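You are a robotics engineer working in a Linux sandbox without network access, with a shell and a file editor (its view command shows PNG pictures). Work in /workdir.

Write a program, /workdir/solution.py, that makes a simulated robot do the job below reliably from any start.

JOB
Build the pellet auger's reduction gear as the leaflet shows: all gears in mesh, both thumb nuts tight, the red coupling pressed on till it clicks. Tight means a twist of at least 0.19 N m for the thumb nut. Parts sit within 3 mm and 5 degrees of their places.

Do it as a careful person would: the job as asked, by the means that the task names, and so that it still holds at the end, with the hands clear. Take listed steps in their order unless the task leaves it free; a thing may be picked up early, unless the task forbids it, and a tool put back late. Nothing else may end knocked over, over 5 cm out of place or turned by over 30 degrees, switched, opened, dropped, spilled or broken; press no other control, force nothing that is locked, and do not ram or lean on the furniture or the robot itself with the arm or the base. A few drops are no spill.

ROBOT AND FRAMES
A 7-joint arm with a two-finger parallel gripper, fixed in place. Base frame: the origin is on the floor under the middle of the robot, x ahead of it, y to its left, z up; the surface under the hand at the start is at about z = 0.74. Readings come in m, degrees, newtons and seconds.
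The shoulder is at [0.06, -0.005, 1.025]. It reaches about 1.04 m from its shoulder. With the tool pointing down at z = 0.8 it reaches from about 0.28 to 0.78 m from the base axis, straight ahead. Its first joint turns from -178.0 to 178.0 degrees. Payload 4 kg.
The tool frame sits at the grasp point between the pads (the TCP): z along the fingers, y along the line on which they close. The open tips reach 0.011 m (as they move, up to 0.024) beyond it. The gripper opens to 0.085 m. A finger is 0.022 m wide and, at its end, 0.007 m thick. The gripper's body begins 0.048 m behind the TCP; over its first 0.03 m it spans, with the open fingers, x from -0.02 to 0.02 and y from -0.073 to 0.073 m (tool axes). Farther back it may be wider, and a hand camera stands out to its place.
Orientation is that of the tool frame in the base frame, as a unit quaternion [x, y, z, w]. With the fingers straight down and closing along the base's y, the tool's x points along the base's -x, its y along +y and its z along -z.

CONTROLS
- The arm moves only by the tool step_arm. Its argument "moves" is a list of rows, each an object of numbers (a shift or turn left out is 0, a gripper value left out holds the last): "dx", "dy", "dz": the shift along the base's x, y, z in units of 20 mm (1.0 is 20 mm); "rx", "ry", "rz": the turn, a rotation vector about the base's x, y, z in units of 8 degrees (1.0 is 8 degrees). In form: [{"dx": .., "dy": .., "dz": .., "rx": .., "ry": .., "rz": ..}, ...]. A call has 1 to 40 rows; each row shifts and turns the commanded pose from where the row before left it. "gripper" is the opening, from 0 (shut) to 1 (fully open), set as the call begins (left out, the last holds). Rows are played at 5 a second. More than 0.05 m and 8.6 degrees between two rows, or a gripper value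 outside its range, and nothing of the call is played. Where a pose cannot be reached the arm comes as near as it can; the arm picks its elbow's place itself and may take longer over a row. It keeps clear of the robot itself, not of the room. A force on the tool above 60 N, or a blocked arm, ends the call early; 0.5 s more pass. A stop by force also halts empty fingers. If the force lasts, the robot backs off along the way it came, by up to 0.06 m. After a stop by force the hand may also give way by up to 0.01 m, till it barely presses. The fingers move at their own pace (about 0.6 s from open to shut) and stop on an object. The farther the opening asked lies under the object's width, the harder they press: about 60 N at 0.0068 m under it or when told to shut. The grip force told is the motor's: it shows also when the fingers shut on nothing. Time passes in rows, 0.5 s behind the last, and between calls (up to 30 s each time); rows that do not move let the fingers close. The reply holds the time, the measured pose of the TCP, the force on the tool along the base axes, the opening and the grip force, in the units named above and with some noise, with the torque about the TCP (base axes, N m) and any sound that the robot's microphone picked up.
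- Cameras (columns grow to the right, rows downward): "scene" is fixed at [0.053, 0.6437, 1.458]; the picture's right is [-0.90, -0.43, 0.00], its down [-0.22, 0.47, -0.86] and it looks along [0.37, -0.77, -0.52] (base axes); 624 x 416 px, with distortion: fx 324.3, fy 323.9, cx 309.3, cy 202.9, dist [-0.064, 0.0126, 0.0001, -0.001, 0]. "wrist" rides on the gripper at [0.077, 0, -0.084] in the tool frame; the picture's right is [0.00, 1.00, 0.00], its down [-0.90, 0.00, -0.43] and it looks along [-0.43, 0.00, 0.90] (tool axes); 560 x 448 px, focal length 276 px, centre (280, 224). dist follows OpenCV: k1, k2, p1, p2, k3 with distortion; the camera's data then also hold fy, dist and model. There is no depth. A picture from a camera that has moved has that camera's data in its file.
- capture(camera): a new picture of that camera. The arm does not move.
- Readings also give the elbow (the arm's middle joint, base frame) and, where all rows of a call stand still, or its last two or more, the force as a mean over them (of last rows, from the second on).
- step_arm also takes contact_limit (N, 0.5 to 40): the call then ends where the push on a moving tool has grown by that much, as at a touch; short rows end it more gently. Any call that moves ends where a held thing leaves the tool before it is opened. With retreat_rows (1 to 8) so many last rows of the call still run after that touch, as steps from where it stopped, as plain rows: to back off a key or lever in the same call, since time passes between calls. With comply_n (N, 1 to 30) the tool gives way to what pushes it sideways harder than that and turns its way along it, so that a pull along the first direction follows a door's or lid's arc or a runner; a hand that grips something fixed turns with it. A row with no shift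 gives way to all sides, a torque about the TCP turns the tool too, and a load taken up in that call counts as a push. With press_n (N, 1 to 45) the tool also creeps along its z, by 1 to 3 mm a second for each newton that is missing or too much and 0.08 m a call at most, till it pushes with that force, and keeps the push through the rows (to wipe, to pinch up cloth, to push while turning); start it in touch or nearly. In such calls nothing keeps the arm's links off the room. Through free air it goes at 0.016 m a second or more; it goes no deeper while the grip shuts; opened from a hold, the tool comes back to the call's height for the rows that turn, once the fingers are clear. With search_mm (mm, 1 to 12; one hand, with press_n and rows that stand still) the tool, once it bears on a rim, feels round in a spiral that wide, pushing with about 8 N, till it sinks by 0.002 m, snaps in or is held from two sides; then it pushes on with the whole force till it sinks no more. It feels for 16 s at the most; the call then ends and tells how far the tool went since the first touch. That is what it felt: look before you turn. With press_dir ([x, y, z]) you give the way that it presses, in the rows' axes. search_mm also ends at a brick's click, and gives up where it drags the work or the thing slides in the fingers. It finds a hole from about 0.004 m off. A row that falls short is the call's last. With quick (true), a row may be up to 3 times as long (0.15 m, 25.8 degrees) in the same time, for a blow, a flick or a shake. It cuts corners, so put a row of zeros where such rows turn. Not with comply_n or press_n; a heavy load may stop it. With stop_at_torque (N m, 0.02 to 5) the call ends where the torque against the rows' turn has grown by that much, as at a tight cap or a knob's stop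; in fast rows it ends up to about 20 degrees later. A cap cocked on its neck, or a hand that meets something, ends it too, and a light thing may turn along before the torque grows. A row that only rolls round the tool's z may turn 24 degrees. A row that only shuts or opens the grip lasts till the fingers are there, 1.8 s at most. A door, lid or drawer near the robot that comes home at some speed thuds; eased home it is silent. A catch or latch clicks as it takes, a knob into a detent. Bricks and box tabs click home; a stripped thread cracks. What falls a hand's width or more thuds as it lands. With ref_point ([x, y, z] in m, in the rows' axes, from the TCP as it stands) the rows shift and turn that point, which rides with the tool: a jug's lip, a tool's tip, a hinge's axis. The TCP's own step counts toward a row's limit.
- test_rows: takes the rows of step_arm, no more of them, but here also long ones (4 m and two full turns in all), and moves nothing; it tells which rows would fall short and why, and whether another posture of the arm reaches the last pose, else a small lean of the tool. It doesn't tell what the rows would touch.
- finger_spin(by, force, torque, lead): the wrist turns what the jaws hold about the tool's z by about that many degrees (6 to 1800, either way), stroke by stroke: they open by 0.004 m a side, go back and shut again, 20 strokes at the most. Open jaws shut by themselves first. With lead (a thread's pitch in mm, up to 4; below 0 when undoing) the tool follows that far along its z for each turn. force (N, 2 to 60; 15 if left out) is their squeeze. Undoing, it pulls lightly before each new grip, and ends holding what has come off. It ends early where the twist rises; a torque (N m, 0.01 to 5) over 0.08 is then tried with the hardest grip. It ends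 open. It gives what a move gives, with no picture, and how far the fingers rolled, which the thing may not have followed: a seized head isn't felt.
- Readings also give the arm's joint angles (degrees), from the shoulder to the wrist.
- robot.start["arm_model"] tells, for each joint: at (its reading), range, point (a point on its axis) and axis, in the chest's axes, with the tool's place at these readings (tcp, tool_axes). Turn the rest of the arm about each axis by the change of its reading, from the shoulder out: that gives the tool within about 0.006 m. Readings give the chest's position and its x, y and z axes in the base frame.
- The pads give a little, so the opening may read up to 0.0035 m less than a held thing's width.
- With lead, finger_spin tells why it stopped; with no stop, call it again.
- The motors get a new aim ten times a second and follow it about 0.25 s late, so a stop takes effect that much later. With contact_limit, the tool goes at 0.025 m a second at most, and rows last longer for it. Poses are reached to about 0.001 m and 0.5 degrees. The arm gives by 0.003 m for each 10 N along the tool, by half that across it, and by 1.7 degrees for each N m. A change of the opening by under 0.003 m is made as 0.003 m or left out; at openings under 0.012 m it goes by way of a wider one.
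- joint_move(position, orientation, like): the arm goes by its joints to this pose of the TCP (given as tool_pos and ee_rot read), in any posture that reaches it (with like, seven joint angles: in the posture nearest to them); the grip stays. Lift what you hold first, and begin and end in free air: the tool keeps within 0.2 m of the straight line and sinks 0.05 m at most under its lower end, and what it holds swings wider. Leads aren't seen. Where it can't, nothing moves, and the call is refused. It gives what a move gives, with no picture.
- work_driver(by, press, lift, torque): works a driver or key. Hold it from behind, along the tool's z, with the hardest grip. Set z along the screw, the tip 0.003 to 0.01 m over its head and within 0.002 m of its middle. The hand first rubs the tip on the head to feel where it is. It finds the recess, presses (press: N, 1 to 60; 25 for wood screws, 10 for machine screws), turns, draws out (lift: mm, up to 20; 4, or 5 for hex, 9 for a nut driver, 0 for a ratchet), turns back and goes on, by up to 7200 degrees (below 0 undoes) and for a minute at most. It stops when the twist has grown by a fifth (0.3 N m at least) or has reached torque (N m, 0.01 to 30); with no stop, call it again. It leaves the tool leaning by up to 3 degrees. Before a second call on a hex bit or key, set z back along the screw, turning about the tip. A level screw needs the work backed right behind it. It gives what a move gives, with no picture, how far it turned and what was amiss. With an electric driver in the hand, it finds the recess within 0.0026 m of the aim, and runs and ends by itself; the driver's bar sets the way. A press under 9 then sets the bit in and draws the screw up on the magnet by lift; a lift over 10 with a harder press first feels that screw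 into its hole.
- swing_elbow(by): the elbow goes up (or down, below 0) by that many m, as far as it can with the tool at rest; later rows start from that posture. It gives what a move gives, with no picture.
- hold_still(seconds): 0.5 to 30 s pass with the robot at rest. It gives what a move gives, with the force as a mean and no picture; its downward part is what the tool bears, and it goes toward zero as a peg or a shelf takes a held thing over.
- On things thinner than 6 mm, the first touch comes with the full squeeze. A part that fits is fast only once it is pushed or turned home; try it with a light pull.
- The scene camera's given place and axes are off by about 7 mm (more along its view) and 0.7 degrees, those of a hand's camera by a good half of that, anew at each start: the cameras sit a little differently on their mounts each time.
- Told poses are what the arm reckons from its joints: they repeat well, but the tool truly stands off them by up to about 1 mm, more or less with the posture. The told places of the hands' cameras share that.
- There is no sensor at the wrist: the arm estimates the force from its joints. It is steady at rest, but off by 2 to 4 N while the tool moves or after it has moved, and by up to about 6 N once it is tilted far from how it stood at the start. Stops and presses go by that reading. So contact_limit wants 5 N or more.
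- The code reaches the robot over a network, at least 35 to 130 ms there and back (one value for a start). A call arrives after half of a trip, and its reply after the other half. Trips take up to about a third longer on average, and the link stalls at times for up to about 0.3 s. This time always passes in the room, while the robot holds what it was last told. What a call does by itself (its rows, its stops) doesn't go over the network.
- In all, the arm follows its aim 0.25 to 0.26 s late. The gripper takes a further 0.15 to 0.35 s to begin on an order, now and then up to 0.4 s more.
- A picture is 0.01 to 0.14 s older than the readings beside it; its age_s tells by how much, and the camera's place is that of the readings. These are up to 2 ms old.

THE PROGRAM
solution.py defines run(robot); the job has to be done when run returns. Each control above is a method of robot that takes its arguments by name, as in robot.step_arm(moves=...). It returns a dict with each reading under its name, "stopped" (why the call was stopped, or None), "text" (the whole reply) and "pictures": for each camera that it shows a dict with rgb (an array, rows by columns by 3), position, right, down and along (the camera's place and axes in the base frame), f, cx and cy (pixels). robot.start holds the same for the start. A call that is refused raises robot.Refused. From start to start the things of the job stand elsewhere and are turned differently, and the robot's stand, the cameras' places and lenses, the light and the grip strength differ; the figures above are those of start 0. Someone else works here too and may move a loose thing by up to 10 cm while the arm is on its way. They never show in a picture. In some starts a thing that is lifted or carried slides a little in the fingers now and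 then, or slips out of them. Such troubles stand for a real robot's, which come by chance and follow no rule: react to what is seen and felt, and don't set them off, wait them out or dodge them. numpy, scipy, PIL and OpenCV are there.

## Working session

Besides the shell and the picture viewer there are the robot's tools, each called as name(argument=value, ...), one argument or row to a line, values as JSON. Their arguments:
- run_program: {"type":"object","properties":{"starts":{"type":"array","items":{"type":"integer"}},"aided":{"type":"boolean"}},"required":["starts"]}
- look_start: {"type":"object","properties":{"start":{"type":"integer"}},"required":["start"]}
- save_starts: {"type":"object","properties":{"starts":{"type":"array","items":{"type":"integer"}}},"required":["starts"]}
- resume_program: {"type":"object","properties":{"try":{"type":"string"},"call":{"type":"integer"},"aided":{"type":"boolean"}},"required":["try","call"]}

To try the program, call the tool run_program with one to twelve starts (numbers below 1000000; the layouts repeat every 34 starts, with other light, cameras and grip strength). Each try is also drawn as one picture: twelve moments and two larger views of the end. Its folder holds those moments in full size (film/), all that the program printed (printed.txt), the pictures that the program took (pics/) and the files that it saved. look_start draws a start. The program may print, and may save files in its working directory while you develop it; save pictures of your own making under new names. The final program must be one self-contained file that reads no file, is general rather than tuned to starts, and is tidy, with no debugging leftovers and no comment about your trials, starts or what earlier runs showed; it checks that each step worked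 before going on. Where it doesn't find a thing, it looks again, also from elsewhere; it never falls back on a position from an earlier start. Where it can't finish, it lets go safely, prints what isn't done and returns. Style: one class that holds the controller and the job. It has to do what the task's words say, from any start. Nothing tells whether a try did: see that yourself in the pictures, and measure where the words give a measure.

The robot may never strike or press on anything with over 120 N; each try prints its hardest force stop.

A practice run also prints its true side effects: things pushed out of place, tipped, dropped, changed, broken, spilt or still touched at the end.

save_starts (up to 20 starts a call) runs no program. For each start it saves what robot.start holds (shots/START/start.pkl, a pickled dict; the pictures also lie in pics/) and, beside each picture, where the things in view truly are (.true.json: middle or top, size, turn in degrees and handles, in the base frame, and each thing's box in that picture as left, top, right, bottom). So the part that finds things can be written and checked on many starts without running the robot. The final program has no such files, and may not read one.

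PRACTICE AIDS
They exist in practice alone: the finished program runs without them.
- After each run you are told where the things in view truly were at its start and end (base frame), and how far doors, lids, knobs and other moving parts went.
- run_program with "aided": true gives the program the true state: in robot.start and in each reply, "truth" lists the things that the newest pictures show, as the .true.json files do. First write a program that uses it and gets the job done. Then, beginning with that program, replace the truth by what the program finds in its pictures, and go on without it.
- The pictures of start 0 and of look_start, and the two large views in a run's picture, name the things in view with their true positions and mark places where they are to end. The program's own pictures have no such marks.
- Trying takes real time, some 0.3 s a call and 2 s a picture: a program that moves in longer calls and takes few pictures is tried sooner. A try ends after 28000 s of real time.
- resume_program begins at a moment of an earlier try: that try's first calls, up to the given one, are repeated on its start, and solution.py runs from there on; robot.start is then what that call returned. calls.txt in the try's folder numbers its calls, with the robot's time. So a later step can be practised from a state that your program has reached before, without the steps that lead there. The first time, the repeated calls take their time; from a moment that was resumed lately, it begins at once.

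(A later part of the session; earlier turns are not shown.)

```bash
cd /workdir; python3 -c "
import json,pickle
for i in range(34):
    t=json.load(open(f'shots/{i}/pics/000_scene.true.json'))['things']
    t2=json.load(open(f'shots/{i}/pics/000_wrist.true.json'))['things']
    d=pickle.load(open(f'shots/{i}/start.pkl','rb'))
    print('START',i,len(t),len(t2),d['tool_pos'],d['ee_rot'],d['chest position'])
    if i<12:
      for x in t: print('   ',x['name'].ljust(18),x['centre'],x['size'],x['yaw'],x['tilt'],x['foot_top_z'], [k for k in x if k not in ('name','centre','size','yaw','tilt','foot_top_z','box')])
"
```

```text
START 0 16 16 [0.4232, -0.1795, 1.0729] [0.0, 1.0, 0.0, 0.0] [-0.0, 0.0, 1.0249]
    gear base          [0.509, -0.117, 0.779] [0.264, 0.08, 0.079] 64.0 0 [0.74, 0.819] []
    sealed bearing     [0.542, 0.076, 0.756] [0.026, 0.026, 0.008] -140.0 0 [0.752, 0.76] []
    sealed bearing     [0.373, 0.229, 0.756] [0.026, 0.026, 0.008] 58.0 0 [0.752, 0.76] []
    axle pin           [0.433, 0.091, 0.78] [0.008, 0.008, 0.057] -89.0 0 [0.752, 0.809] []
    double gear        [0.251, 0.244, 0.753] [0.057, 0.058, 0.027] -24.0 0 [0.74, 0.767] []
    short spacer       [0.473, 0.266, 0.758] [0.015, 0.014, 0.013] 179.0 0 [0.752, 0.765] []
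    long spacer        [0.665, 0.008, 0.76] [0.018, 0.017, 0.041] 94.0 0 [0.74, 0.781] []
    sealed bearing     [0.357, -0.494, 0.752] [0.026, 0.026, 0.008] 17.0 50 [0.737, 0.767] []
    sealed bearing     [0.56, -0.426, 0.756] [0.026, 0.026, 0.008] -28.0 0 [0.752, 0.76] []
    axle pin           [0.526, -0.358, 0.78] [0.008, 0.008, 0.057] -99.0 0 [0.752, 0.809] []
    double gear        [0.272, -0.192, 0.758] [0.057, 0.058, 0.027] -140.0 42 [0.726, 0.79] []
    short spacer       [0.455, -0.482, 0.758] [0.015, 0.014, 0.013] -22.0 0 [0.752, 0.765] []
    long spacer        [0.632, -0.265, 0.76] [0.018, 0.017, 0.041] -117.0 0 [0.74, 0.781] []
    brass gear wheel   [0.349, -0.082, 0.788] [0.057, 0.058, 0.077] -121.0 0 [0.75, 0.827] []
    motor pinion       [0.473, -0.404, 0.787] [0.025, 0.025, 0.07] -100.0 0 [0.752, 0.823] []
    bearing plate      [0.337, -0.12, 0.745] [0.25, 0.046, 0.01] -101.0 0 [0.74, 0.75] []
START 1 16 16 [0.4708, -0.0508, 1.03] [0.0, 1.0, 0.0, 0.0] [-0.0001, -0.0, 1.0249]
    gear base          [0.489, 0.482, 0.779] [0.264, 0.08, 0.079] -23.0 0 [0.74, 0.819] []
    sealed bearing     [0.343, 0.238, 0.751] [0.026, 0.026, 0.008] -59.0 39 [0.737, 0.764] []
    sealed bearing     [0.108, 0.778, 0.744] [0.026, 0.026, 0.008] 103.0 0 [0.74, 0.748] []
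    axle pin           [0.266, 0.555, 0.78] [0.008, 0.008, 0.057] -48.0 0 [0.752, 0.809] []
    double gear        [0.41, 0.313, 0.753] [0.057, 0.058, 0.027] -36.0 0 [0.74, 0.767] []
    short spacer       [0.289, 0.413, 0.746] [0.015, 0.014, 0.013] 57.0 0 [0.74, 0.753] []
    long spacer        [0.322, 0.48, 0.76] [0.018, 0.017, 0.041] -159.0 0 [0.74, 0.781] []
    sealed bearing     [0.306, 0.188, 0.744] [0.026, 0.026, 0.008] -116.0 0 [0.74, 0.748] []
    sealed bearing     [0.49, 0.276, 0.744] [0.026, 0.026, 0.008] -148.0 0 [0.74, 0.748] []
    axle pin           [0.64, 0.221, 0.78] [0.008, 0.008, 0.057] -56.0 0 [0.752, 0.809] []
    double gear        [0.764, 0.093, 0.765] [0.057, 0.058, 0.027] 169.0 0 [0.752, 0.779] []
    short spacer       [0.582, 0.106, 0.758] [0.015, 0.014, 0.013] -125.0 0 [0.752, 0.765] []
    long spacer        [0.468, 0.077, 0.76] [0.018, 0.017, 0.041] 47.0 0 [0.74, 0.781] []
    brass gear wheel   [0.053, 0.498, 0.778] [0.057, 0.058, 0.077] -136.0 0 [0.74, 0.817] []
    motor pinion       [0.632, -0.009, 0.787] [0.025, 0.025, 0.07] -122.0 0 [0.752, 0.822] []
    bearing plate      [0.342, 0.279, 0.745] [0.25, 0.046, 0.01] -45.0 0 [0.74, 0.75] []
START 2 16 16 [0.4422, -0.1249, 1.0428] [0.001, 1.0, 0.0, 0.0] [0.0001, 0.0, 1.0248]
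    gear base          [0.535, 0.096, 0.779] [0.264, 0.08, 0.079] -92.0 0 [0.74, 0.819] []
    sealed bearing     [0.421, 0.025, 0.752] [0.026, 0.026, 0.008] 124.0 49 [0.735, 0.768] []
    sealed bearing     [0.457, 0.268, 0.756] [0.026, 0.026, 0.008] 50.0 0 [0.752, 0.76] []
    axle pin           [0.52, 0.287, 0.78] [0.008, 0.008, 0.057] -90.0 0 [0.752, 0.809] []
    double gear        [0.451, 0.531, 0.753] [0.057, 0.058, 0.027] -28.0 0 [0.74, 0.767] []
    short spacer       [0.627, 0.188, 0.746] [0.015, 0.014, 0.013] -19.0 0 [0.74, 0.753] []
    long spacer        [0.407, 0.255, 0.772] [0.018, 0.017, 0.041] -123.0 0 [0.752, 0.793] []
    sealed bearing     [0.373, 0.137, 0.754] [0.026, 0.026, 0.008] 131.0 0 [0.75, 0.758] []
    sealed bearing     [0.348, -0.095, 0.744] [0.026, 0.026, 0.008] 168.0 0 [0.74, 0.748] []
    axle pin           [0.509, -0.193, 0.78] [0.008, 0.008, 0.057] -89.0 0 [0.752, 0.809] []
    double gear        [0.649, 0.035, 0.753] [0.057, 0.058, 0.027] -42.0 0 [0.74, 0.767] []
    short spacer       [0.597, -0.106, 0.746] [0.015, 0.014, 0.013] -64.0 0 [0.74, 0.753] []
    long spacer        [0.522, -0.395, 0.76] [0.018, 0.017, 0.041] -9.0 0 [0.74, 0.781] []
    brass gear wheel   [0.336, 0.414, 0.778] [0.057, 0.058, 0.077] 143.0 0 [0.74, 0.817] []
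    motor pinion       [0.489, -0.422, 0.753] [0.025, 0.025, 0.07] -177.0 90 [0.735, 0.77] []
    bearing plate      [0.395, 0.07, 0.745] [0.25, 0.046, 0.01] -90.0 0 [0.74, 0.75] []
START 3 16 16 [0.0422, 0.4561, 1.0353] [-0.001, 1.0, 0.0, 0.0] [0.0001, 0.0, 1.0248]
    gear base          [0.436, 0.412, 0.779] [0.264, 0.08, 0.079] 126.0 0 [0.74, 0.819] []
    sealed bearing     [0.345, 0.15, 0.744] [0.026, 0.026, 0.008] 66.0 0 [0.74, 0.748] []
    sealed bearing     [0.149, 0.695, 0.752] [0.026, 0.026, 0.008] 1.0 46 [0.736, 0.767] []
    axle pin           [0.235, 0.5, 0.78] [0.008, 0.008, 0.057] -45.0 0 [0.752, 0.809] []
    double gear        [0.261, 0.741, 0.753] [0.057, 0.058, 0.027] -167.0 0 [0.74, 0.767] []
    short spacer       [0.026, 0.654, 0.746] [0.015, 0.014, 0.013] -149.0 0 [0.74, 0.753] []
    long spacer        [0.16, 0.763, 0.76] [0.018, 0.017, 0.041] 76.0 0 [0.74, 0.781] []
    sealed bearing     [0.335, 0.344, 0.744] [0.026, 0.026, 0.008] 82.0 0 [0.74, 0.748] []
    sealed bearing     [0.232, 0.248, 0.744] [0.026, 0.026, 0.008] 114.0 0 [0.74, 0.748] []
    axle pin           [0.528, 0.121, 0.78] [0.008, 0.008, 0.057] -36.0 0 [0.752, 0.809] []
    double gear        [0.67, -0.035, 0.753] [0.057, 0.058, 0.027] -174.0 0 [0.74, 0.767] []
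    short spacer       [0.576, 0.261, 0.747] [0.015, 0.014, 0.013] 42.0 90 [0.738, 0.756] []
    long spacer        [0.593, 0.048, 0.772] [0.018, 0.017, 0.041] -68.0 0 [0.752, 0.793] []
    brass gear wheel   [0.0, 0.594, 0.778] [0.057, 0.058, 0.077] -143.0 0 [0.74, 0.817] []
    motor pinion       [0.508, 0.473, 0.775] [0.025, 0.025, 0.07] 63.0 0 [0.74, 0.811] []
    bearing plate      [0.335, 0.246, 0.745] [0.25, 0.046, 0.01] -44.0 0 [0.74, 0.75] []
START 4 16 16 [0.4508, 0.0067, 1.0728] [0.0, 1.0, 0.0, 0.001] [0.0002, 0.0001, 1.0247]
    gear base          [0.486, 0.341, 0.779] [0.264, 0.08, 0.079] -45.0 0 [0.74, 0.819] []
    sealed bearing     [0.573, 0.375, 0.744] [0.026, 0.026, 0.008] 148.0 0 [0.74, 0.748] []
    sealed bearing     [0.243, 0.304, 0.744] [0.026, 0.026, 0.008] -165.0 0 [0.74, 0.748] []
    axle pin           [0.341, 0.465, 0.78] [0.008, 0.008, 0.057] -45.0 0 [0.752, 0.809] []
    double gear        [0.202, 0.429, 0.765] [0.057, 0.058, 0.027] 129.0 0 [0.752, 0.779] []
    short spacer       [0.332, 0.436, 0.758] [0.015, 0.014, 0.013] 140.0 0 [0.752, 0.765] []
    long spacer        [0.508, 0.51, 0.76] [0.018, 0.017, 0.041] -68.0 0 [0.74, 0.781] []
    sealed bearing     [0.834, 0.146, 0.756] [0.026, 0.026, 0.008] -134.0 0 [0.752, 0.76] []
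    sealed bearing     [0.85, 0.204, 0.756] [0.026, 0.026, 0.008] 117.0 0 [0.752, 0.76] []
    axle pin           [0.643, 0.193, 0.78] [0.008, 0.008, 0.057] -39.0 0 [0.752, 0.809] []
    double gear        [0.56, 0.048, 0.753] [0.057, 0.058, 0.027] 73.0 0 [0.74, 0.767] []
    short spacer       [0.705, -0.011, 0.758] [0.015, 0.014, 0.013] 162.0 0 [0.752, 0.765] []
    long spacer        [0.75, -0.037, 0.76] [0.018, 0.017, 0.041] 36.0 0 [0.74, 0.781] []
    brass gear wheel   [0.382, 0.237, 0.788] [0.057, 0.058, 0.077] 172.0 0 [0.75, 0.827] []
    motor pinion       [0.479, 0.165, 0.775] [0.025, 0.025, 0.07] 77.0 0 [0.74, 0.811] []
    bearing plate      [0.403, 0.227, 0.745] [0.25, 0.046, 0.01] 163.0 0 [0.74, 0.75] []
START 5 16 16 [0.2233, 0.4013, 1.0207] [-0.002, 1.0, -0.003, 0.002] [0.0, -0.0, 1.0248]
    gear base          [0.407, 0.478, 0.779] [0.264, 0.08, 0.079] 111.0 0 [0.74, 0.819] []
    sealed bearing     [0.018, 0.72, 0.744] [0.026, 0.026, 0.008] 129.0 0 [0.74, 0.748] []
    sealed bearing     [0.225, 0.468, 0.751] [0.026, 0.026, 0.008] 93.0 44 [0.737, 0.765] []
    axle pin           [0.235, 0.571, 0.78] [0.008, 0.008, 0.057] -45.0 0 [0.752, 0.809] []
    double gear        [0.259, 0.343, 0.764] [0.057, 0.058, 0.027] 84.0 0 [0.75, 0.777] []
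    short spacer       [0.293, 0.431, 0.746] [0.015, 0.014, 0.013] 44.0 0 [0.74, 0.753] []
    long spacer        [0.233, 0.793, 0.76] [0.018, 0.017, 0.041] 130.0 0 [0.74, 0.781] []
    sealed bearing     [0.28, 0.239, 0.752] [0.026, 0.026, 0.008] 116.0 46 [0.739, 0.765] []
    sealed bearing     [0.459, 0.283, 0.744] [0.026, 0.026, 0.008] 127.0 0 [0.74, 0.748] []
    axle pin           [0.533, 0.236, 0.78] [0.008, 0.008, 0.057] -38.0 0 [0.752, 0.809] []
    double gear        [0.326, 0.318, 0.753] [0.057, 0.058, 0.027] -139.0 0 [0.74, 0.767] []
    short spacer       [0.653, 0.085, 0.758] [0.015, 0.014, 0.013] -12.0 0 [0.752, 0.765] []
    long spacer        [0.493, 0.335, 0.76] [0.018, 0.017, 0.041] -138.0 0 [0.74, 0.781] []
    brass gear wheel   [0.156, 0.644, 0.789] [0.057, 0.058, 0.077] 85.0 21 [0.739, 0.839] []
    motor pinion       [0.736, 0.306, 0.775] [0.025, 0.025, 0.07] -121.0 0 [0.74, 0.811] []
    bearing plate      [0.266, 0.345, 0.745] [0.25, 0.046, 0.01] -68.0 0 [0.74, 0.75] []
START 6 16 16 [0.3519, 0.333, 1.0756] [-0.001, 1.0, 0.0, -0.001] [-0.0001, 0.0001, 1.0248]
    gear base          [0.406, 0.463, 0.779] [0.264, 0.08, 0.079] -39.0 0 [0.74, 0.819] []
    sealed bearing     [0.258, 0.245, 0.744] [0.026, 0.026, 0.008] -84.0 0 [0.74, 0.748] []
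    sealed bearing     [0.393, 0.353, 0.744] [0.026, 0.026, 0.008] 152.0 0 [0.74, 0.748] []
    axle pin           [0.248, 0.577, 0.78] [0.008, 0.008, 0.057] -45.0 0 [0.752, 0.809] []
    double gear        [0.184, 0.836, 0.753] [0.057, 0.058, 0.027] -88.0 0 [0.74, 0.767] []
    long spacer        [0.107, 0.731, 0.76] [0.018, 0.017, 0.041] 13.0 0 [0.74, 0.781] []
    sealed bearing     [0.763, 0.142, 0.744] [0.026, 0.026, 0.008] 107.0 0 [0.74, 0.748] []
    sealed bearing     [0.444, 0.278, 0.744] [0.026, 0.026, 0.008] 178.0 0 [0.74, 0.748] []
    axle pin           [0.542, 0.264, 0.78] [0.008, 0.008, 0.057] -45.0 0 [0.752, 0.809] []
    double gear        [0.6, 0.028, 0.753] [0.057, 0.058, 0.027] -79.0 0 [0.74, 0.767] []
    short spacer       [0.328, 0.38, 0.746] [0.015, 0.014, 0.013] -44.0 0 [0.74, 0.753] []
    long spacer        [0.658, 0.224, 0.772] [0.018, 0.017, 0.041] 119.0 0 [0.752, 0.793] []
    brass gear wheel   [0.469, 0.555, 0.778] [0.057, 0.058, 0.077] -123.0 0 [0.74, 0.817] []
    motor pinion       [0.658, 0.161, 0.787] [0.025, 0.025, 0.07] -162.0 0 [0.752, 0.822] []
    bearing plate      [0.289, 0.338, 0.745] [0.25, 0.046, 0.01] -47.0 0 [0.74, 0.75] []
    thumb nut          [0.188, 0.542, 0.76] [0.026, 0.026, 0.017] 87.0 0 [0.752, 0.769] []
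START 7 16 16 [0.417, 0.1936, 1.0673] [-0.001, 1.0, 0.0, 0.0] [-0.0001, -0.0, 1.025]
    gear base          [0.442, 0.4, 0.779] [0.264, 0.08, 0.079] -45.0 0 [0.74, 0.819] []
    sealed bearing     [0.101, 0.449, 0.744] [0.026, 0.026, 0.008] -29.0 0 [0.74, 0.748] []
    sealed bearing     [0.077, 0.684, 0.744] [0.026, 0.026, 0.008] 14.0 0 [0.74, 0.748] []
    double gear        [0.297, 0.38, 0.753] [0.057, 0.058, 0.027] 124.0 0 [0.74, 0.767] []
    short spacer       [0.278, 0.451, 0.746] [0.015, 0.014, 0.013] -177.0 0 [0.74, 0.753] []
    long spacer        [0.239, 0.696, 0.772] [0.018, 0.017, 0.041] -103.0 0 [0.752, 0.793] []
    sealed bearing     [0.557, 0.408, 0.744] [0.026, 0.026, 0.008] 67.0 0 [0.74, 0.748] []
    sealed bearing     [0.697, 0.076, 0.756] [0.026, 0.026, 0.008] 149.0 0 [0.752, 0.76] []
    axle pin           [0.639, 0.227, 0.78] [0.008, 0.008, 0.057] -44.0 0 [0.752, 0.809] []
    double gear        [0.385, 0.322, 0.753] [0.057, 0.058, 0.027] 75.0 0 [0.74, 0.767] []
    short spacer       [0.462, 0.235, 0.746] [0.015, 0.014, 0.013] 35.0 0 [0.74, 0.753] []
    long spacer        [0.819, 0.19, 0.772] [0.018, 0.017, 0.041] 74.0 0 [0.752, 0.793] []
    brass gear wheel   [0.216, 0.812, 0.778] [0.057, 0.058, 0.077] -72.0 0 [0.74, 0.817] []
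    motor pinion       [0.451, 0.523, 0.775] [0.025, 0.025, 0.07] -120.0 0 [0.74, 0.811] []
    bearing plate      [0.279, 0.281, 0.745] [0.25, 0.046, 0.01] 146.0 0 [0.74, 0.75] []
    thumb nut          [0.127, 0.543, 0.76] [0.026, 0.026, 0.017] 20.0 0 [0.752, 0.769] []
START 8 16 16 [0.4173, 0.193, 1.1004] [0.0, 1.0, 0.0, 0.0] [-0.0001, 0.0001, 1.0248]
    gear base          [0.682, 0.059, 0.779] [0.264, 0.08, 0.079] -90.0 0 [0.74, 0.819] []
    sealed bearing     [0.644, 0.422, 0.756] [0.026, 0.026, 0.008] -131.0 0 [0.752, 0.76] []
    sealed bearing     [0.461, 0.069, 0.744] [0.026, 0.026, 0.008] -142.0 0 [0.74, 0.748] []
    axle pin           [0.581, 0.333, 0.78] [0.008, 0.008, 0.057] -90.0 0 [0.752, 0.809] []
    double gear        [0.495, 0.544, 0.753] [0.057, 0.058, 0.027] -91.0 0 [0.74, 0.767] []
    short spacer       [0.763, 0.134, 0.746] [0.015, 0.014, 0.013] -82.0 0 [0.74, 0.753] []
    long spacer        [0.573, 0.066, 0.76] [0.018, 0.017, 0.041] -55.0 0 [0.74, 0.781] []
    sealed bearing     [0.702, -0.31, 0.756] [0.026, 0.026, 0.008] -98.0 0 [0.752, 0.76] []
    sealed bearing     [0.434, -0.311, 0.754] [0.026, 0.026, 0.008] -180.0 0 [0.75, 0.758] []
    axle pin           [0.658, -0.139, 0.78] [0.008, 0.008, 0.057] -91.0 0 [0.752, 0.809] []
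    double gear        [0.784, -0.302, 0.765] [0.057, 0.058, 0.027] -85.0 0 [0.752, 0.779] []
    short spacer       [0.596, -0.266, 0.758] [0.015, 0.014, 0.013] -168.0 0 [0.752, 0.765] []
    long spacer        [0.724, -0.239, 0.772] [0.018, 0.017, 0.041] 157.0 0 [0.752, 0.793] []
    brass gear wheel   [0.757, 0.438, 0.777] [0.057, 0.058, 0.077] -68.0 21 [0.729, 0.825] []
    motor pinion       [0.574, -0.377, 0.775] [0.025, 0.025, 0.07] -12.0 0 [0.74, 0.811] []
    bearing plate      [0.442, -0.214, 0.745] [0.25, 0.046, 0.01] 85.0 0 [0.74, 0.75] []
START 9 16 16 [0.4241, 0.1777, 1.0202] [0.001, 1.0, 0.0, 0.001] [-0.0, 0.0, 1.0247]
    gear base          [0.481, 0.329, 0.779] [0.264, 0.08, 0.079] -45.0 0 [0.74, 0.819] []
    sealed bearing     [0.224, 0.299, 0.744] [0.026, 0.026, 0.008] -73.0 0 [0.74, 0.748] []
    axle pin           [0.271, 0.465, 0.78] [0.008, 0.008, 0.057] -45.0 0 [0.752, 0.809] []
    double gear        [0.455, 0.495, 0.753] [0.057, 0.058, 0.027] 127.0 0 [0.74, 0.767] []
    long spacer        [0.278, 0.538, 0.772] [0.018, 0.017, 0.041] -87.0 0 [0.752, 0.793] []
    sealed bearing     [0.499, 0.05, 0.756] [0.026, 0.026, 0.008] -7.0 0 [0.752, 0.76] []
    sealed bearing     [0.568, 0.084, 0.756] [0.026, 0.026, 0.008] -116.0 0 [0.752, 0.76] []
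    axle pin           [0.578, 0.158, 0.78] [0.008, 0.008, 0.057] -45.0 0 [0.752, 0.809] []
    double gear        [0.695, -0.033, 0.753] [0.057, 0.058, 0.027] -83.0 0 [0.74, 0.767] []
    short spacer       [0.596, 0.217, 0.758] [0.015, 0.014, 0.013] -24.0 0 [0.752, 0.765] []
    long spacer        [0.774, 0.185, 0.76] [0.018, 0.017, 0.041] 161.0 0 [0.74, 0.781] []
    brass gear wheel   [0.391, 0.51, 0.781] [0.057, 0.058, 0.077] 129.0 47 [0.732, 0.829] []
    motor pinion       [0.61, 0.389, 0.775] [0.025, 0.025, 0.07] 92.0 0 [0.74, 0.811] []
    bearing plate      [0.348, 0.202, 0.745] [0.25, 0.046, 0.01] 161.0 0 [0.74, 0.75] []
    thumb nut          [0.247, 0.726, 0.748] [0.026, 0.026, 0.017] -18.0 0 [0.74, 0.757] []
    thumb nut          [0.526, -0.072, 0.748] [0.026, 0.026, 0.017] -104.0 0 [0.74, 0.757] []
START 10 16 16 [0.4875, 0.2402, 1.0655] [-0.001, 1.0, 0.0, 0.0] [0.0001, -0.0001, 1.025]
    gear base          [0.521, 0.314, 0.779] [0.264, 0.08, 0.079] 136.0 0 [0.74, 0.819] []
    sealed bearing     [0.394, 0.165, 0.744] [0.026, 0.026, 0.008] 53.0 0 [0.74, 0.748] []
    sealed bearing     [0.582, 0.374, 0.744] [0.026, 0.026, 0.008] -121.0 0 [0.74, 0.748] []
    axle pin           [0.354, 0.498, 0.78] [0.008, 0.008, 0.057] -42.0 0 [0.752, 0.809] []
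    double gear        [0.4, 0.669, 0.753] [0.057, 0.058, 0.027] 75.0 0 [0.74, 0.767] []
    short spacer       [0.248, 0.505, 0.758] [0.015, 0.014, 0.013] 123.0 0 [0.752, 0.765] []
    long spacer        [0.178, 0.392, 0.76] [0.018, 0.017, 0.041] -4.0 0 [0.74, 0.781] []
    sealed bearing     [0.718, 0.329, 0.744] [0.026, 0.026, 0.008] 175.0 0 [0.74, 0.748] []
    sealed bearing     [0.705, -0.067, 0.756] [0.026, 0.026, 0.008] -16.0 0 [0.752, 0.76] []
    axle pin           [0.648, 0.142, 0.78] [0.008, 0.008, 0.057] -46.0 0 [0.752, 0.809] []
    double gear        [0.6, -0.063, 0.753] [0.057, 0.058, 0.027] -71.0 0 [0.74, 0.767] []
    short spacer       [0.56, 0.1, 0.758] [0.015, 0.014, 0.013] 173.0 0 [0.752, 0.765] []
    long spacer        [0.853, 0.077, 0.772] [0.018, 0.017, 0.041] -56.0 0 [0.752, 0.793] []
    brass gear wheel   [0.269, 0.35, 0.778] [0.057, 0.058, 0.077] -145.0 5 [0.737, 0.82] []
    motor pinion       [0.62, 0.407, 0.775] [0.025, 0.025, 0.07] 129.0 0 [0.74, 0.811] []
    bearing plate      [0.423, 0.243, 0.745] [0.25, 0.046, 0.01] -41.0 0 [0.74, 0.75] []
START 11 16 16 [0.4243, -0.0457, 1.0976] [0.0, 1.0, 0.0, 0.0] [-0.0, -0.0, 1.0249]
    gear base          [0.408, 0.315, 0.779] [0.264, 0.08, 0.079] -46.0 0 [0.74, 0.819] []
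    sealed bearing     [0.229, 0.223, 0.744] [0.026, 0.026, 0.008] -84.0 0 [0.74, 0.748] []
    sealed bearing     [0.378, 0.218, 0.752] [0.026, 0.026, 0.008] 5.0 47 [0.736, 0.767] []
    double gear        [0.061, 0.399, 0.753] [0.057, 0.058, 0.027] 122.0 0 [0.74, 0.767] []
    short spacer       [0.322, 0.304, 0.746] [0.015, 0.014, 0.013] -5.0 0 [0.74, 0.753] []
    long spacer        [0.436, 0.432, 0.76] [0.018, 0.017, 0.041] 72.0 0 [0.74, 0.781] []
    sealed bearing     [0.612, -0.129, 0.744] [0.026, 0.026, 0.008] 173.0 0 [0.74, 0.748] []
    sealed bearing     [0.824, 0.051, 0.744] [0.026, 0.026, 0.008] -113.0 0 [0.74, 0.748] []
    axle pin           [0.549, 0.169, 0.78] [0.008, 0.008, 0.057] -44.0 0 [0.752, 0.809] []
    double gear        [0.607, 0.148, 0.765] [0.057, 0.058, 0.027] -120.0 0 [0.752, 0.779] []
    short spacer       [0.812, 0.282, 0.746] [0.015, 0.014, 0.013] -79.0 0 [0.74, 0.753] []
    long spacer        [0.59, 0.351, 0.76] [0.018, 0.017, 0.041] 61.0 0 [0.74, 0.781] []
    brass gear wheel   [0.433, 0.517, 0.777] [0.057, 0.058, 0.077] 129.0 21 [0.729, 0.825] []
    motor pinion       [0.709, 0.185, 0.787] [0.025, 0.025, 0.07] -11.0 0 [0.752, 0.822] []
    bearing plate      [0.336, 0.223, 0.745] [0.25, 0.046, 0.01] -45.0 0 [0.74, 0.75] []
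    thumb nut          [0.199, 0.577, 0.76] [0.026, 0.026, 0.017] 60.0 0 [0.752, 0.769] []
START 12 16 16 [0.4411, 0.317, 1.0518] [0.0, 1.0, 0.0, 0.0] [-0.0, -0.0001, 1.0248]
START 13 16 16 [0.3969, 0.2329, 1.1055] [0.001, 1.0, 0.002, -0.001] [0.0, 0.0, 1.0247]
START 14 16 16 [0.4127, 0.1076, 1.1048] [0.0, 1.0, 0.0, 0.0] [-0.0, 0.0001, 1.0248]
START 15 16 16 [0.4751, -0.0652, 1.0993] [0.001, 1.0, 0.0, 0.0] [-0.0002, -0.0001, 1.0249]
START 16 16 16 [0.3686, 0.2654, 1.0064] [0.0, 1.0, 0.0, -0.001] [-0.0001, -0.0001, 1.025]
START 17 16 16 [0.4527, 0.0812, 1.0725] [0.0, 1.0, 0.0, 0.0] [-0.0, -0.0, 1.0249]
START 18 16 16 [0.4138, 0.2003, 1.0622] [0.0, 1.0, 0.0, 0.0] [-0.0001, -0.0, 1.0247]
START 19 16 16 [0.109, 0.4465, 1.0136] [-0.003, 1.0, 0.001, 0.002] [-0.0, -0.0, 1.0248]
START 20 16 16 [0.1566, 0.4326, 1.0211] [0.0, 1.0, 0.0, 0.0] [-0.0, -0.0001, 1.0247]
START 21 16 16 [0.4308, 0.1611, 1.0262] [0.0, 1.0, 0.0, 0.0] [-0.0001, 0.0, 1.0247]
START 22 16 16 [0.414, 0.2137, 1.0836] [0.0, 1.0, 0.001, 0.001] [-0.0003, 0.0, 1.0246]
START 23 16 16 [0.4595, -0.0144, 1.0386] [0.0, 1.0, 0.0, 0.0] [0.0, -0.0, 1.0249]
START 24 16 16 [0.4598, 0.0137, 1.0209] [0.0, 1.0, 0.0, 0.001] [-0.0001, 0.0001, 1.0249]
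START 25 16 16 [0.1089, 0.4533, 1.0062] [0.0, 1.0, 0.0, 0.0] [0.0001, 0.0001, 1.0248]
START 26 16 16 [0.4479, -0.01, 1.0662] [0.0, 1.0, 0.0, 0.001] [-0.0001, -0.0, 1.0248]
START 27 16 16 [0.0435, 0.374, 1.0834] [-0.001, 1.0, 0.0, 0.0] [-0.0, 0.0001, 1.0248]
START 28 16 16 [0.5408, -0.0031, 1.013] [0.0, 1.0, 0.001, 0.001] [0.0, -0.0001, 1.0248]
START 29 16 16 [0.5389, 0.0695, 0.995] [0.0, 1.0, 0.0, 0.0] [0.0, 0.0, 1.0248]
START 30 16 16 [-0.0408, 0.4583, 1.0206] [0.0, 1.0, 0.001, 0.0] [-0.0001, 0.0001, 1.025]
START 31 16 16 [0.5403, -0.0584, 1.0005] [0.001, 1.0, 0.0, 0.0] [-0.0001, 0.0, 1.0247]
START 32 16 16 [0.3983, 0.1782, 1.0979] [0.001, 1.0, 0.0, 0.0] [0.0, -0.0, 1.0248]
START 33 16 16 [0.397, 0.2858, 1.0942] [-0.001, 1.0, 0.0, 0.0] [0.0001, 0.0, 1.0248]
```

look_start(
  start=2,
)

```text
time: 0.0
tool_pos: [0.4422, -0.1249, 1.0428]
ee_rot: [0.001, 1.0, 0.0, 0.0]
ft_force: [0.0, 0.0, 0.0]
torque: [0.0, 0.0, 0.0]
gripper_width: 0.0851
finger_force: 0.0
joint angles: [7.6, 14.5, 33.5, 92.4, -8.2, 75.6, -152.9]
elbow: [0.168, 0.008, 1.4308]
chest position: [0.0001, 0.0, 1.0248]
chest axes: [[1.0, -0.0002, 0.0], [0.0002, 1.0, 0.0], [0.0, 0.0, 1.0]]
pictures: runs/003_start2/pics/000_scene.png, runs/003_start2/pics/000_wrist.png
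```

```bash
cd /workdir; python3 -c "
from PIL import Image
im=Image.open('shots/2/pics/000_scene.png').crop((200,50,390,250)).resize((1330,1400),Image.LANCZOS); im.save('tmp/a.png')
"
```

```text
(no output)
```

View /workdir/tmp/a.png

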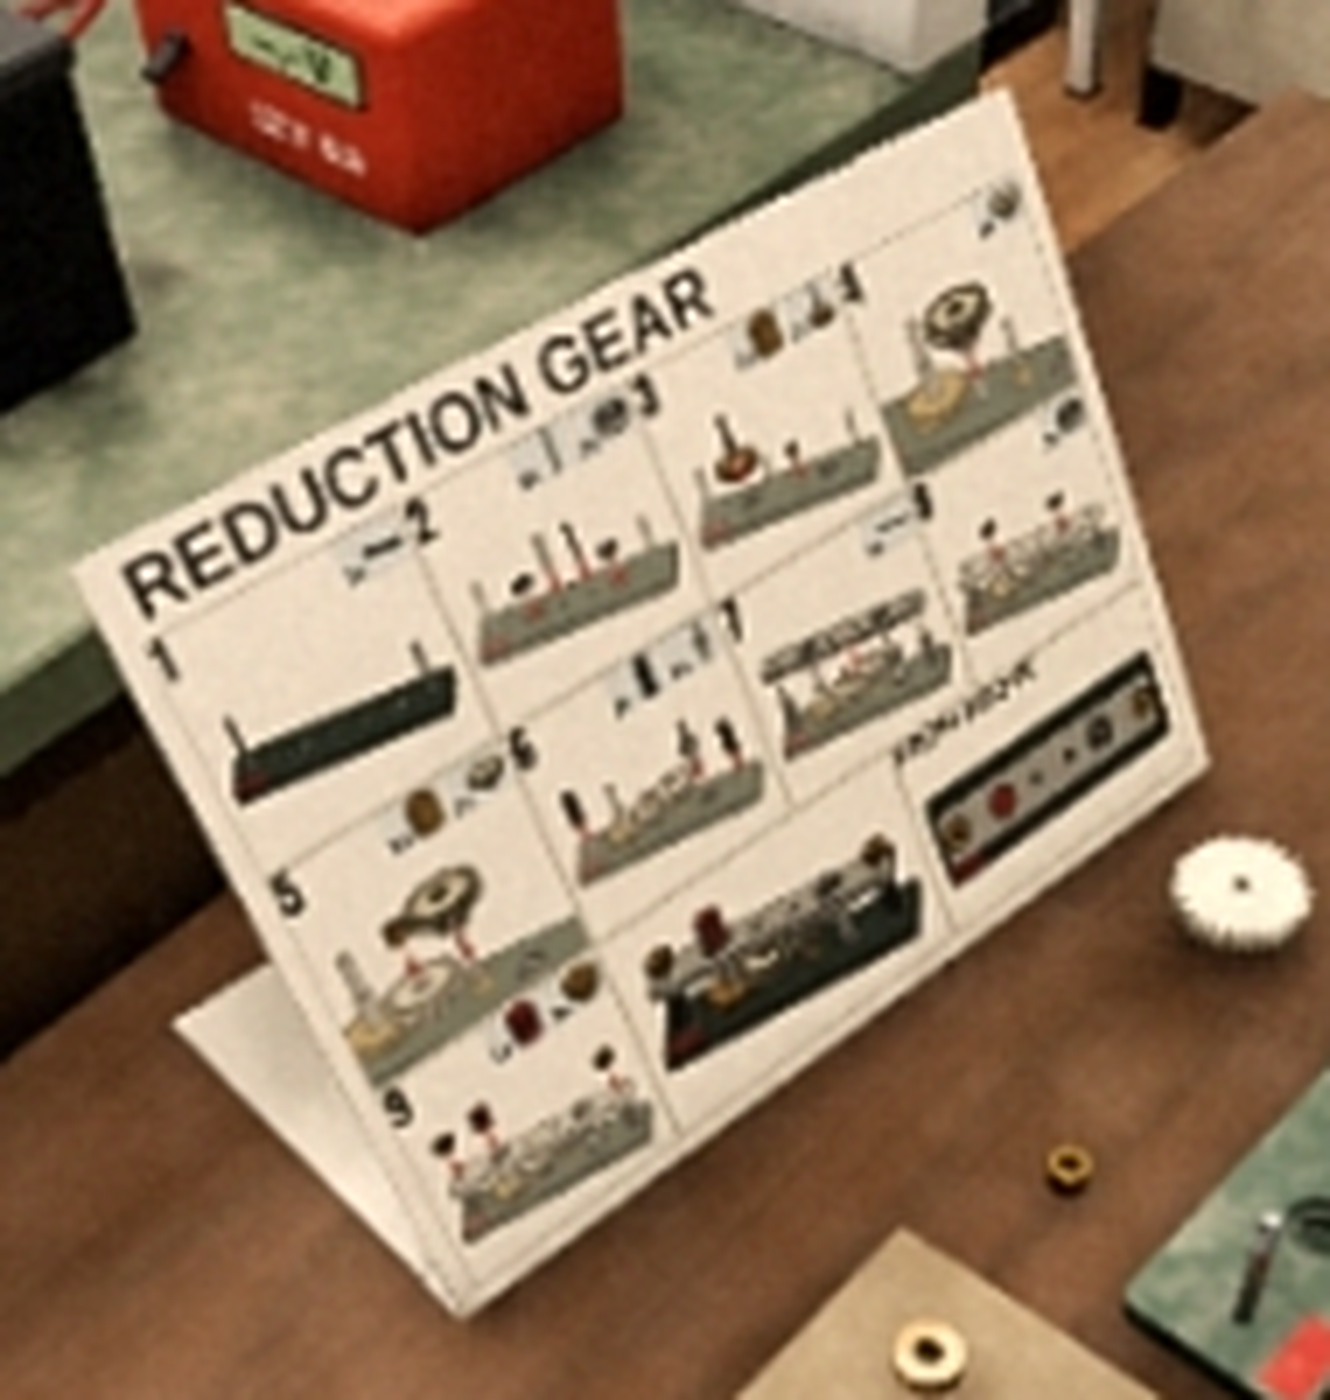

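```bash
cd /workdir; cat > geo.py <<'E'
import numpy as np, cv2, pickle, json
def ray(c,u,v):
    f=c['f']; fy=c.get('fy',f)
    if 'dist' in c:
        K=np.array([[f,0,c['cx']],[0,fy,c['cy']],[0,0,1.]])
        x,y=cv2.undistortPoints(np.array([[[u,v]]],float),K,np.array(c['dist'],float))[0,0]
    else: x,y=(u-c['cx'])/f,(v-c['cy'])/fy
    d=x*np.array(c['right'])+y*np.array(c['down'])+np.array(c['along'])
    return np.array(c['position'],float),d
def onz(c,u,v,z):
    o,d=ray(c,u,v); return o+d*(z-o[2])/d[2]
def proj(c,P):
    P=np.asarray(P,float)-np.array(c['position'])
    x=P@np.array(c['right']);y=P@np.array(c['down']);z=P@np.array(c['along'])
    x=x/z;y=y/z
    if 'dist' in c:
        k1,k2,p1,p2,k3=c['dist']; r2=x*x+y*y; k=1+k1*r2+k2*r2*r2+k3*r2**3
        x,y=x*k+2*p1*x*y+p2*(r2+2*x*x), y*k+p1*(r2+2*y*y)+2*p2*x*y
    return np.stack([c['cx']+c['f']*x,c['cy']+c.get('fy',c['f'])*y],-1)
E
python3 -c "
from geo import *
d=pickle.load(open('shots/2/start.pkl','rb'))
c=d['pictures']['scene']
a=onz(c,266,238.1,.74);b=onz(c,372.6,159.7,.74);print(a,b)
for z in (.85,.9,.95,1.0):
  print(z,onz(c,210.7,131.7,z),onz(c,344,62.9,z))
print(onz(c,225,196,.74))
for i in range(34):
  d=pickle.load(open(f'shots/{i}/start.pkl','rb'))
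  w=d['pictures']['wrist'];s=d['pictures']['scene']
  print(i,w['rgb'].shape,w['f'],w.get('dist'),np.round(w['position']-np.array(d['tool_pos']),4),w['along'],'|',s['rgb'].shape,s['f'],s['position'])
"
```

```text
[0.77257371 0.37917779 0.74      ] [ 0.71870053 -0.04081318  0.74      ]
0.85 [1.09183001 0.26696913 0.85      ] [ 1.02409368 -0.29350572  0.85      ]
0.9 [1.03500185 0.29826089 0.9       ] [ 0.97285617 -0.2159549   0.9       ]
0.95 [0.97817369 0.32955264 0.95      ] [ 0.92161866 -0.13840408  0.95      ]
1.0 [0.92134552 0.36084439 1.        ] [ 0.87038115 -0.06085326  1.        ]
[0.96172276 0.35419717 0.74      ]
0 (448, 560, 3) 276.5 None [-0.0765  0.0002  0.0851] [ 4.312e-01  4.000e-04 -9.023e-01] | (416, 624, 3) 324.3 [0.053  0.6437 1.458 ]
1 (448, 560, 3) 276.5 None [-0.0767  0.0002  0.0852] [ 4.298e-01  9.000e-04 -9.029e-01] | (416, 624, 3) 236.0 [0.2203 0.4983 1.2943]
2 (448, 560, 3) 276.5 None [-0.0769  0.0005  0.0851] [ 4.299e-01 -9.000e-04 -9.029e-01] | (416, 624, 3) 323.8 [0.4033 0.6461 1.4558]
3 (448, 560, 3) 276.5 None [-0.0772 -0.0001  0.0848] [ 0.4294  0.     -0.9031] | (416, 624, 3) 309.7 [0.3982 0.6481 1.4545]
4 (448, 560, 3) 276.5 None [-0.0771  0.0004  0.0849] [ 4.324e-01  1.000e-04 -9.017e-01] | (416, 624, 3) 281.1 [0.2219 0.6457 1.4556]
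5 (448, 560, 3) 276.5 None [-0.0769  0.0002  0.0847] [ 0.433  -0.0042 -0.9014] | (416, 624, 3) 271.3 [0.3985 0.6464 1.2951]
6 (448, 560, 3) 276.5 None [-0.077  -0.0002  0.0854] [ 0.4295  0.0011 -0.9031] | (416, 624, 3) 236.0 [0.0505 0.6482 1.4543]
7 (448, 560, 3) 276.5 None [-0.0769 -0.0009  0.0851] [ 0.4296  0.0019 -0.903 ] | (416, 624, 3) 264.6 [0.2231 0.6485 1.4548]
8 (448, 560, 3) 276.5 None [-0.0766  0.0002  0.0848] [ 0.4306  0.0013 -0.9025] | (416, 624, 3) 283.9 [ 0.4004 -0.6436  1.2972]
9 (448, 560, 3) 276.5 None [-0.0769  0.0005  0.0848] [ 4.317e-01 -2.000e-04 -9.021e-01] | (416, 624, 3) 281.9 [ 0.3966 -0.4942  1.2976]
10 (448, 560, 3) 276.5 None [-0.0776 -0.0004  0.0852] [ 4.310e-01 -1.000e-04 -9.024e-01] | (416, 624, 3) 248.5 [0.0555 0.6489 1.2963]
11 (448, 560, 3) 276.5 None [-0.0773  0.      0.0852] [ 4.312e-01  2.000e-04 -9.022e-01] | (416, 624, 3) 248.5 [0.2207 0.4961 1.4551]
12 (448, 560, 3) 276.5 None [-0.0772  0.0002  0.0855] [ 4.296e-01  3.000e-04 -9.031e-01] | (416, 624, 3) 294.4 [ 0.0537 -0.6445  1.4574]
13 (448, 560, 3) 276.5 None [-0.076   0.      0.0851] [ 0.4298  0.0021 -0.9029] | (416, 624, 3) 356.4 [ 0.0545 -0.6454  1.4572]
14 (448, 560, 3) 276.5 None [-0.0771 -0.0006  0.0852] [ 0.4303 -0.     -0.9026] | (416, 624, 3) 243.0 [0.0547 0.6489 1.4556]
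15 (448, 560, 3) 276.5 None [-0.0767 -0.0004  0.0853] [ 0.43   -0.002  -0.9029] | (416, 624, 3) 299.0 [ 0.2256 -0.6466  1.2974]
16 (448, 560, 3) 276.5 None [-0.0762 -0.0003  0.0853] [ 4.292e-01 -5.000e-04 -9.032e-01] | (416, 624, 3) 289.7 [ 0.4008 -0.4937  1.2972]
17 (448, 560, 3) 276.5 None [-0.0771 -0.0006  0.0852] [ 4.309e-01 -9.000e-04 -9.024e-01] | (416, 624, 3) 236.0 [0.2245 0.5008 1.4554]
18 (448, 560, 3) 276.5 None [-0.0771  0.0004  0.0851] [ 0.4299  0.0012 -0.9029] | (416, 624, 3) 268.2 [ 0.2237 -0.6451  1.2969]
19 (448, 560, 3) 276.5 None [-0.0775 -0.0007  0.0848] [ 0.4321  0.0029 -0.9018] | (416, 624, 3) 298.5 [ 0.3963 -0.4963  1.4559]
20 (448, 560, 3) 276.5 None [-0.0764 -0.0001  0.085 ] [ 0.4304  0.0018 -0.9026] | (416, 624, 3) 326.7 [0.2209 0.6475 1.4545]
21 (448, 560, 3) 276.5 None [-0.077   0.0006  0.0853] [ 4.311e-01 -7.000e-04 -9.023e-01] | (416, 624, 3) 332.3 [ 0.2207 -0.6424  1.4593]
22 (448, 560, 3) 276.5 None [-0.0773 -0.0002  0.085 ] [ 4.306e-01  5.000e-04 -9.026e-01] | (416, 624, 3) 304.4 [ 0.2253 -0.646   1.4575]
23 (448, 560, 3) 276.5 None [-0.0764  0.0003  0.085 ] [ 4.305e-01 -4.000e-04 -9.026e-01] | (416, 624, 3) 265.3 [0.2187 0.6457 1.4553]
24 (448, 560, 3) 276.5 None [-0.0764 -0.0001  0.0851] [ 4.322e-01  3.000e-04 -9.018e-01] | (416, 624, 3) 311.9 [0.2251 0.6463 1.297 ]
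25 (448, 560, 3) 276.5 None [-0.0772  0.0001  0.0853] [ 4.309e-01 -3.000e-04 -9.024e-01] | (416, 624, 3) 318.3 [ 0.4022 -0.6444  1.4567]
26 (448, 560, 3) 276.5 None [-0.0775  0.0005  0.085 ] [ 0.4328 -0.0017 -0.9015] | (416, 624, 3) 236.0 [0.0547 0.5015 1.2957]
27 (448, 560, 3) 276.5 None [-0.0769  0.      0.0851] [ 0.431   0.0021 -0.9024] | (416, 624, 3) 353.7 [ 0.3993 -0.6433  1.4577]
28 (448, 560, 3) 276.5 None [-0.0765  0.0003  0.085 ] [ 4.308e-01  4.000e-04 -9.025e-01] | (416, 624, 3) 236.0 [0.3977 0.6485 1.2938]
29 (448, 560, 3) 276.5 None [-0.0763 -0.0001  0.0854] [ 4.307e-01  4.000e-04 -9.025e-01] | (416, 624, 3) 275.8 [0.0507 0.6434 1.4574]
30 (448, 560, 3) 276.5 None [-0.0774  0.0002  0.0852] [ 0.4306  0.0023 -0.9025] | (416, 624, 3) 309.6 [0.0525 0.4997 1.4544]
31 (448, 560, 3) 276.5 None [-0.0763 -0.0001  0.0855] [ 0.4321 -0.0012 -0.9018] | (416, 624, 3) 311.2 [ 0.2209 -0.495   1.2958]
32 (448, 560, 3) 276.5 None [-0.0771 -0.0002  0.0852] [ 0.4318  0.0013 -0.902 ] | (416, 624, 3) 328.0 [ 0.0533 -0.6451  1.4565]
33 (448, 560, 3) 276.5 None [-0.0767 -0.0009  0.0855] [ 4.294e-01  7.000e-04 -9.031e-01] | (416, 624, 3) 236.0 [0.3985 0.6461 1.2952]
```

View /workdir/runs/003_start2/pics/000_scene.png

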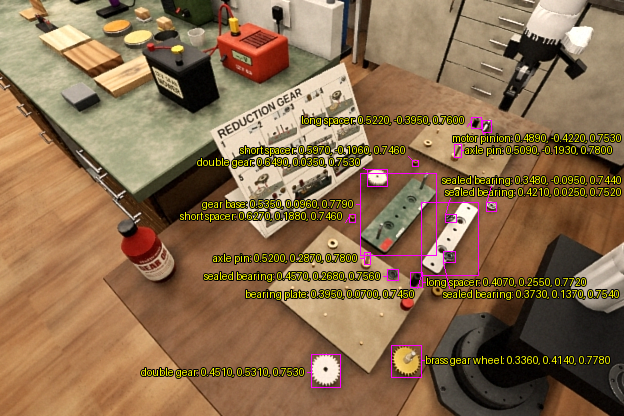

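```bash
cd /workdir; cat > solution.py <<'E'
import numpy as np, pickle
from scipy.spatial.transform import Rotation as Rot
CAMP=np.array([0.077,0,-0.084]); CAMR=np.array([[0,1,0],[-0.9025,0,-0.4305],[-0.4305,0,0.9025]]).T
def run(robot):
    log=[]
    def look(cp,along,up):
        along=along/np.linalg.norm(along); down=-(up-along*(up@along)); down/=np.linalg.norm(down)
        right=np.cross(down,along)
        R=np.stack([right,down,along],1)@CAMR.T
        p=cp-R@CAMP
        try:
            r=robot.joint_move(position=p.tolist(),orientation=Rot.from_matrix(R).as_quat().tolist())
            print(r['text'])
            r=robot.capture(camera='wrist'); print(r['text']); log.append(r)
        except robot.Refused as e: print('refused',e)
    a=np.array([.773,.379,.74]);b=np.array([.719,-.041,.74]);c=np.array([.93,.358,.99])
    ex=b-a;W=np.linalg.norm(ex);ex/=W;ey=c-a;ey-=ex*(ey@ex);H=np.linalg.norm(ey);ey/=H;n=np.cross(ex,ey)
    print(n,W,H)
    r=robot.step_arm(moves=[{'dz':1}],gripper=1.0); print(r['text'],r.keys(),r['pictures'].keys())
    look(a+ex*W/2+ey*H*.25+n*.33,-n,ey)
    for v in (.62,.33,.10):
        for u in (.25,.5,.75):
            look(a+ex*W*u+ey*H*v+n*.165,-n,ey)
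    pickle.dump(log,open('log.pkl','wb'))
E
```

```text
(no output)
```

run_program(
  starts=[2],
  aided=true,
)

```text
start 2: the program ran to its end; ended at 34 s after 21 calls; force stops 0; side effects: auger base is still touched; picture: runs/004_start2/film.png
truly, at the start (base frame, m): gear base middle [0.535, 0.096, 0.779], turned -92.0 degrees; sealed bearing middle [0.421, 0.025, 0.752], turned 124.0 degrees; sealed bearing middle [0.457, 0.268, 0.756], turned 50.0 degrees; axle pin middle [0.52, 0.287, 0.78], turned -90.0 degrees; double gear middle [0.451, 0.531, 0.753], turned -28.0 degrees; short spacer middle [0.627, 0.188, 0.746], turned -19.0 degrees; long spacer middle [0.407, 0.255, 0.772], turned -123.0 degrees; sealed bearing middle [0.373, 0.137, 0.754], turned 131.0 degrees; sealed bearing middle [0.348, -0.095, 0.744], turned 168.0 degrees; axle pin middle [0.509, -0.193, 0.78], turned -89.0 degrees; double gear middle [0.649, 0.035, 0.753], turned -42.0 degrees; short spacer middle [0.597, -0.106, 0.746], turned -64.0 degrees; long spacer middle [0.522, -0.395, 0.76], turned -9.0 degrees; brass gear wheel middle [0.336, 0.414, 0.778], turned 143.0 degrees; motor pinion middle [0.489, -0.422, 0.753], turned -177.0 degrees; bearing plate middle [0.395, 0.07, 0.745], turned -90.0 degrees
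truly, at the end (base frame, m): gear base middle [0.527, 0.083, 0.779], turned -91.0 degrees; sealed bearing middle [0.457, 0.268, 0.756], turned 50.0 degrees; axle pin middle [0.52, 0.287, 0.78], turned -90.0 degrees; double gear middle [0.451, 0.531, 0.753], turned -28.0 degrees; short spacer middle [0.627, 0.188, 0.746], turned -19.0 degrees; long spacer middle [0.407, 0.255, 0.772], turned -123.0 degrees; sealed bearing middle [0.373, 0.137, 0.754], turned 131.0 degrees; sealed bearing middle [0.348, -0.095, 0.744], turned 168.0 degrees; axle pin middle [0.509, -0.193, 0.78], turned -89.0 degrees; double gear middle [0.649, 0.035, 0.753], turned -42.0 degrees; short spacer middle [0.597, -0.106, 0.746], turned -64.0 degrees; long spacer middle [0.522, -0.395, 0.76], turned -9.0 degrees; brass gear wheel middle [0.336, 0.414, 0.778], turned 143.0 degrees; motor pinion middle [0.489, -0.422, 0.753], turned -177.0 degrees; bearing plate middle [0.395, 0.07, 0.745], turned -90.0 degrees; thumb nut middle [0.355, 0.236, 0.748], turned -151.0 degrees
hest position: [0.0001, 0.0, 1.0248]
chest axes: [[1.0, 0.0001, 0.0], [-0.0001, 1.0, 0.0], [0.0, 0.0, 1.0]]
taken
time: 28.1
tool_pos: [0.7346, 0.1743, 0.8299]
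ee_rot: [0.745, -0.048, 0.664, 0.036]
ft_force: [2.7, -1.1, 0.2]
torque: [-0.35, 0.12, 0.1]
gripper_width: 0.0851
finger_force: 0.0
joint angles: [64.4, 84.1, 52.1, 106.5, 138.9, 44.7, 139.4]
elbow: [0.2481, 0.374, 1.063]
the wrist leant on something, up to 25 N
chest position: [-0.0001, 0.0001, 1.0248]
chest axes: [[1.0, 0.0, 0.0002], [0.0, 1.0, -0.0001], [-0.0002, 0.0001, 1.0]]
taken
time: 29.9
tool_pos: [0.7193, 0.0652, 0.8242]
ee_rot: [0.746, -0.047, 0.663, 0.044]
ft_force: [1.8, -0.6, 0.6]
torque: [-0.16, 0.14, 0.17]
gripper_width: 0.0851
finger_force: 0.0
joint angles: [53.4, 85.4, 50.8, 116.3, 150.8, 61.3, 128.9]
elbow: [0.316, 0.3328, 1.0531]
the wrist leant on something, up to 23 N
chest position: [0.0001, 0.0, 1.0248]
chest axes: [[1.0, 0.0, 0.0], [0.0, 1.0, 0.0], [0.0, 0.0, 1.0]]
taken
time: 31.8
tool_pos: [0.734, 0.1227, 0.8304]
ee_rot: [0.718, -0.05, 0.69, 0.078]
ft_force: [2.6, 0.4, 0.0]
torque: [-0.31, -0.11, -0.03]
gripper_width: 0.0851
finger_force: 0.0
joint angles: [61.5, 87.9, 51.8, 107.4, 133.7, 49.5, 141.8]
elbow: [0.2669, 0.3661, 1.0348]
the wrist leant on something, up to 25 N
chest position: [0.0, -0.0001, 1.0248]
chest axes: [[1.0, 0.0001, 0.0001], [-0.0001, 1.0, 0.0001], [-0.0001, -0.0001, 1.0]]
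stops so far: 1
stopped: the arm was blocked (hand on something outside); the commanded pose is now the measured one
taken
time: 32.8
tool_pos: [0.73, 0.1199, 0.8268]
ee_rot: [0.719, -0.057, 0.688, 0.079]
ft_force: [4.3, 0.9, -0.5]
torque: [-0.26, -0.11, -0.09]
gripper_width: 0.0851
finger_force: 0.0
joint angles: [61.7, 88.1, 51.4, 107.7, 132.9, 49.3, 141.7]
elbow: [0.2659, 0.3672, 1.0341]
the wrist leant on something, up to 37 N
chest position: [0.0, -0.0001, 1.0248]
chest axes: [[1.0, 0.0001, 0.0001], [-0.0001, 1.0, 0.0001], [-0.0001, -0.0001, 1.0]]
stops so far: 2
stopped: the arm was blocked; the commanded pose is now the measured one
taken
time: 34.4
tool_pos: [0.6936, 0.0787, 0.7823]
ee_rot: [0.751, -0.055, 0.658, 0.036]
ft_force: [18.7, 9.4, 22.1]
torque: [0.08, 1.54, -0.87]
gripper_width: 0.0851
finger_force: 0.0
joint angles: [56.5, 90.2, 47.2, 116.4, 144.8, 61.9, 127.5]
elbow: [0.298, 0.347, 1.0189]
the wrist leant on something, up to 6 N
chest position: [0.0001, 0.0001, 1.0248]
chest axes: [[1.0, 0.0, 0.0], [0.0, 1.0, -0.0001], [0.0, 0.0001, 1.0]]
stops so far: 2
taken
```

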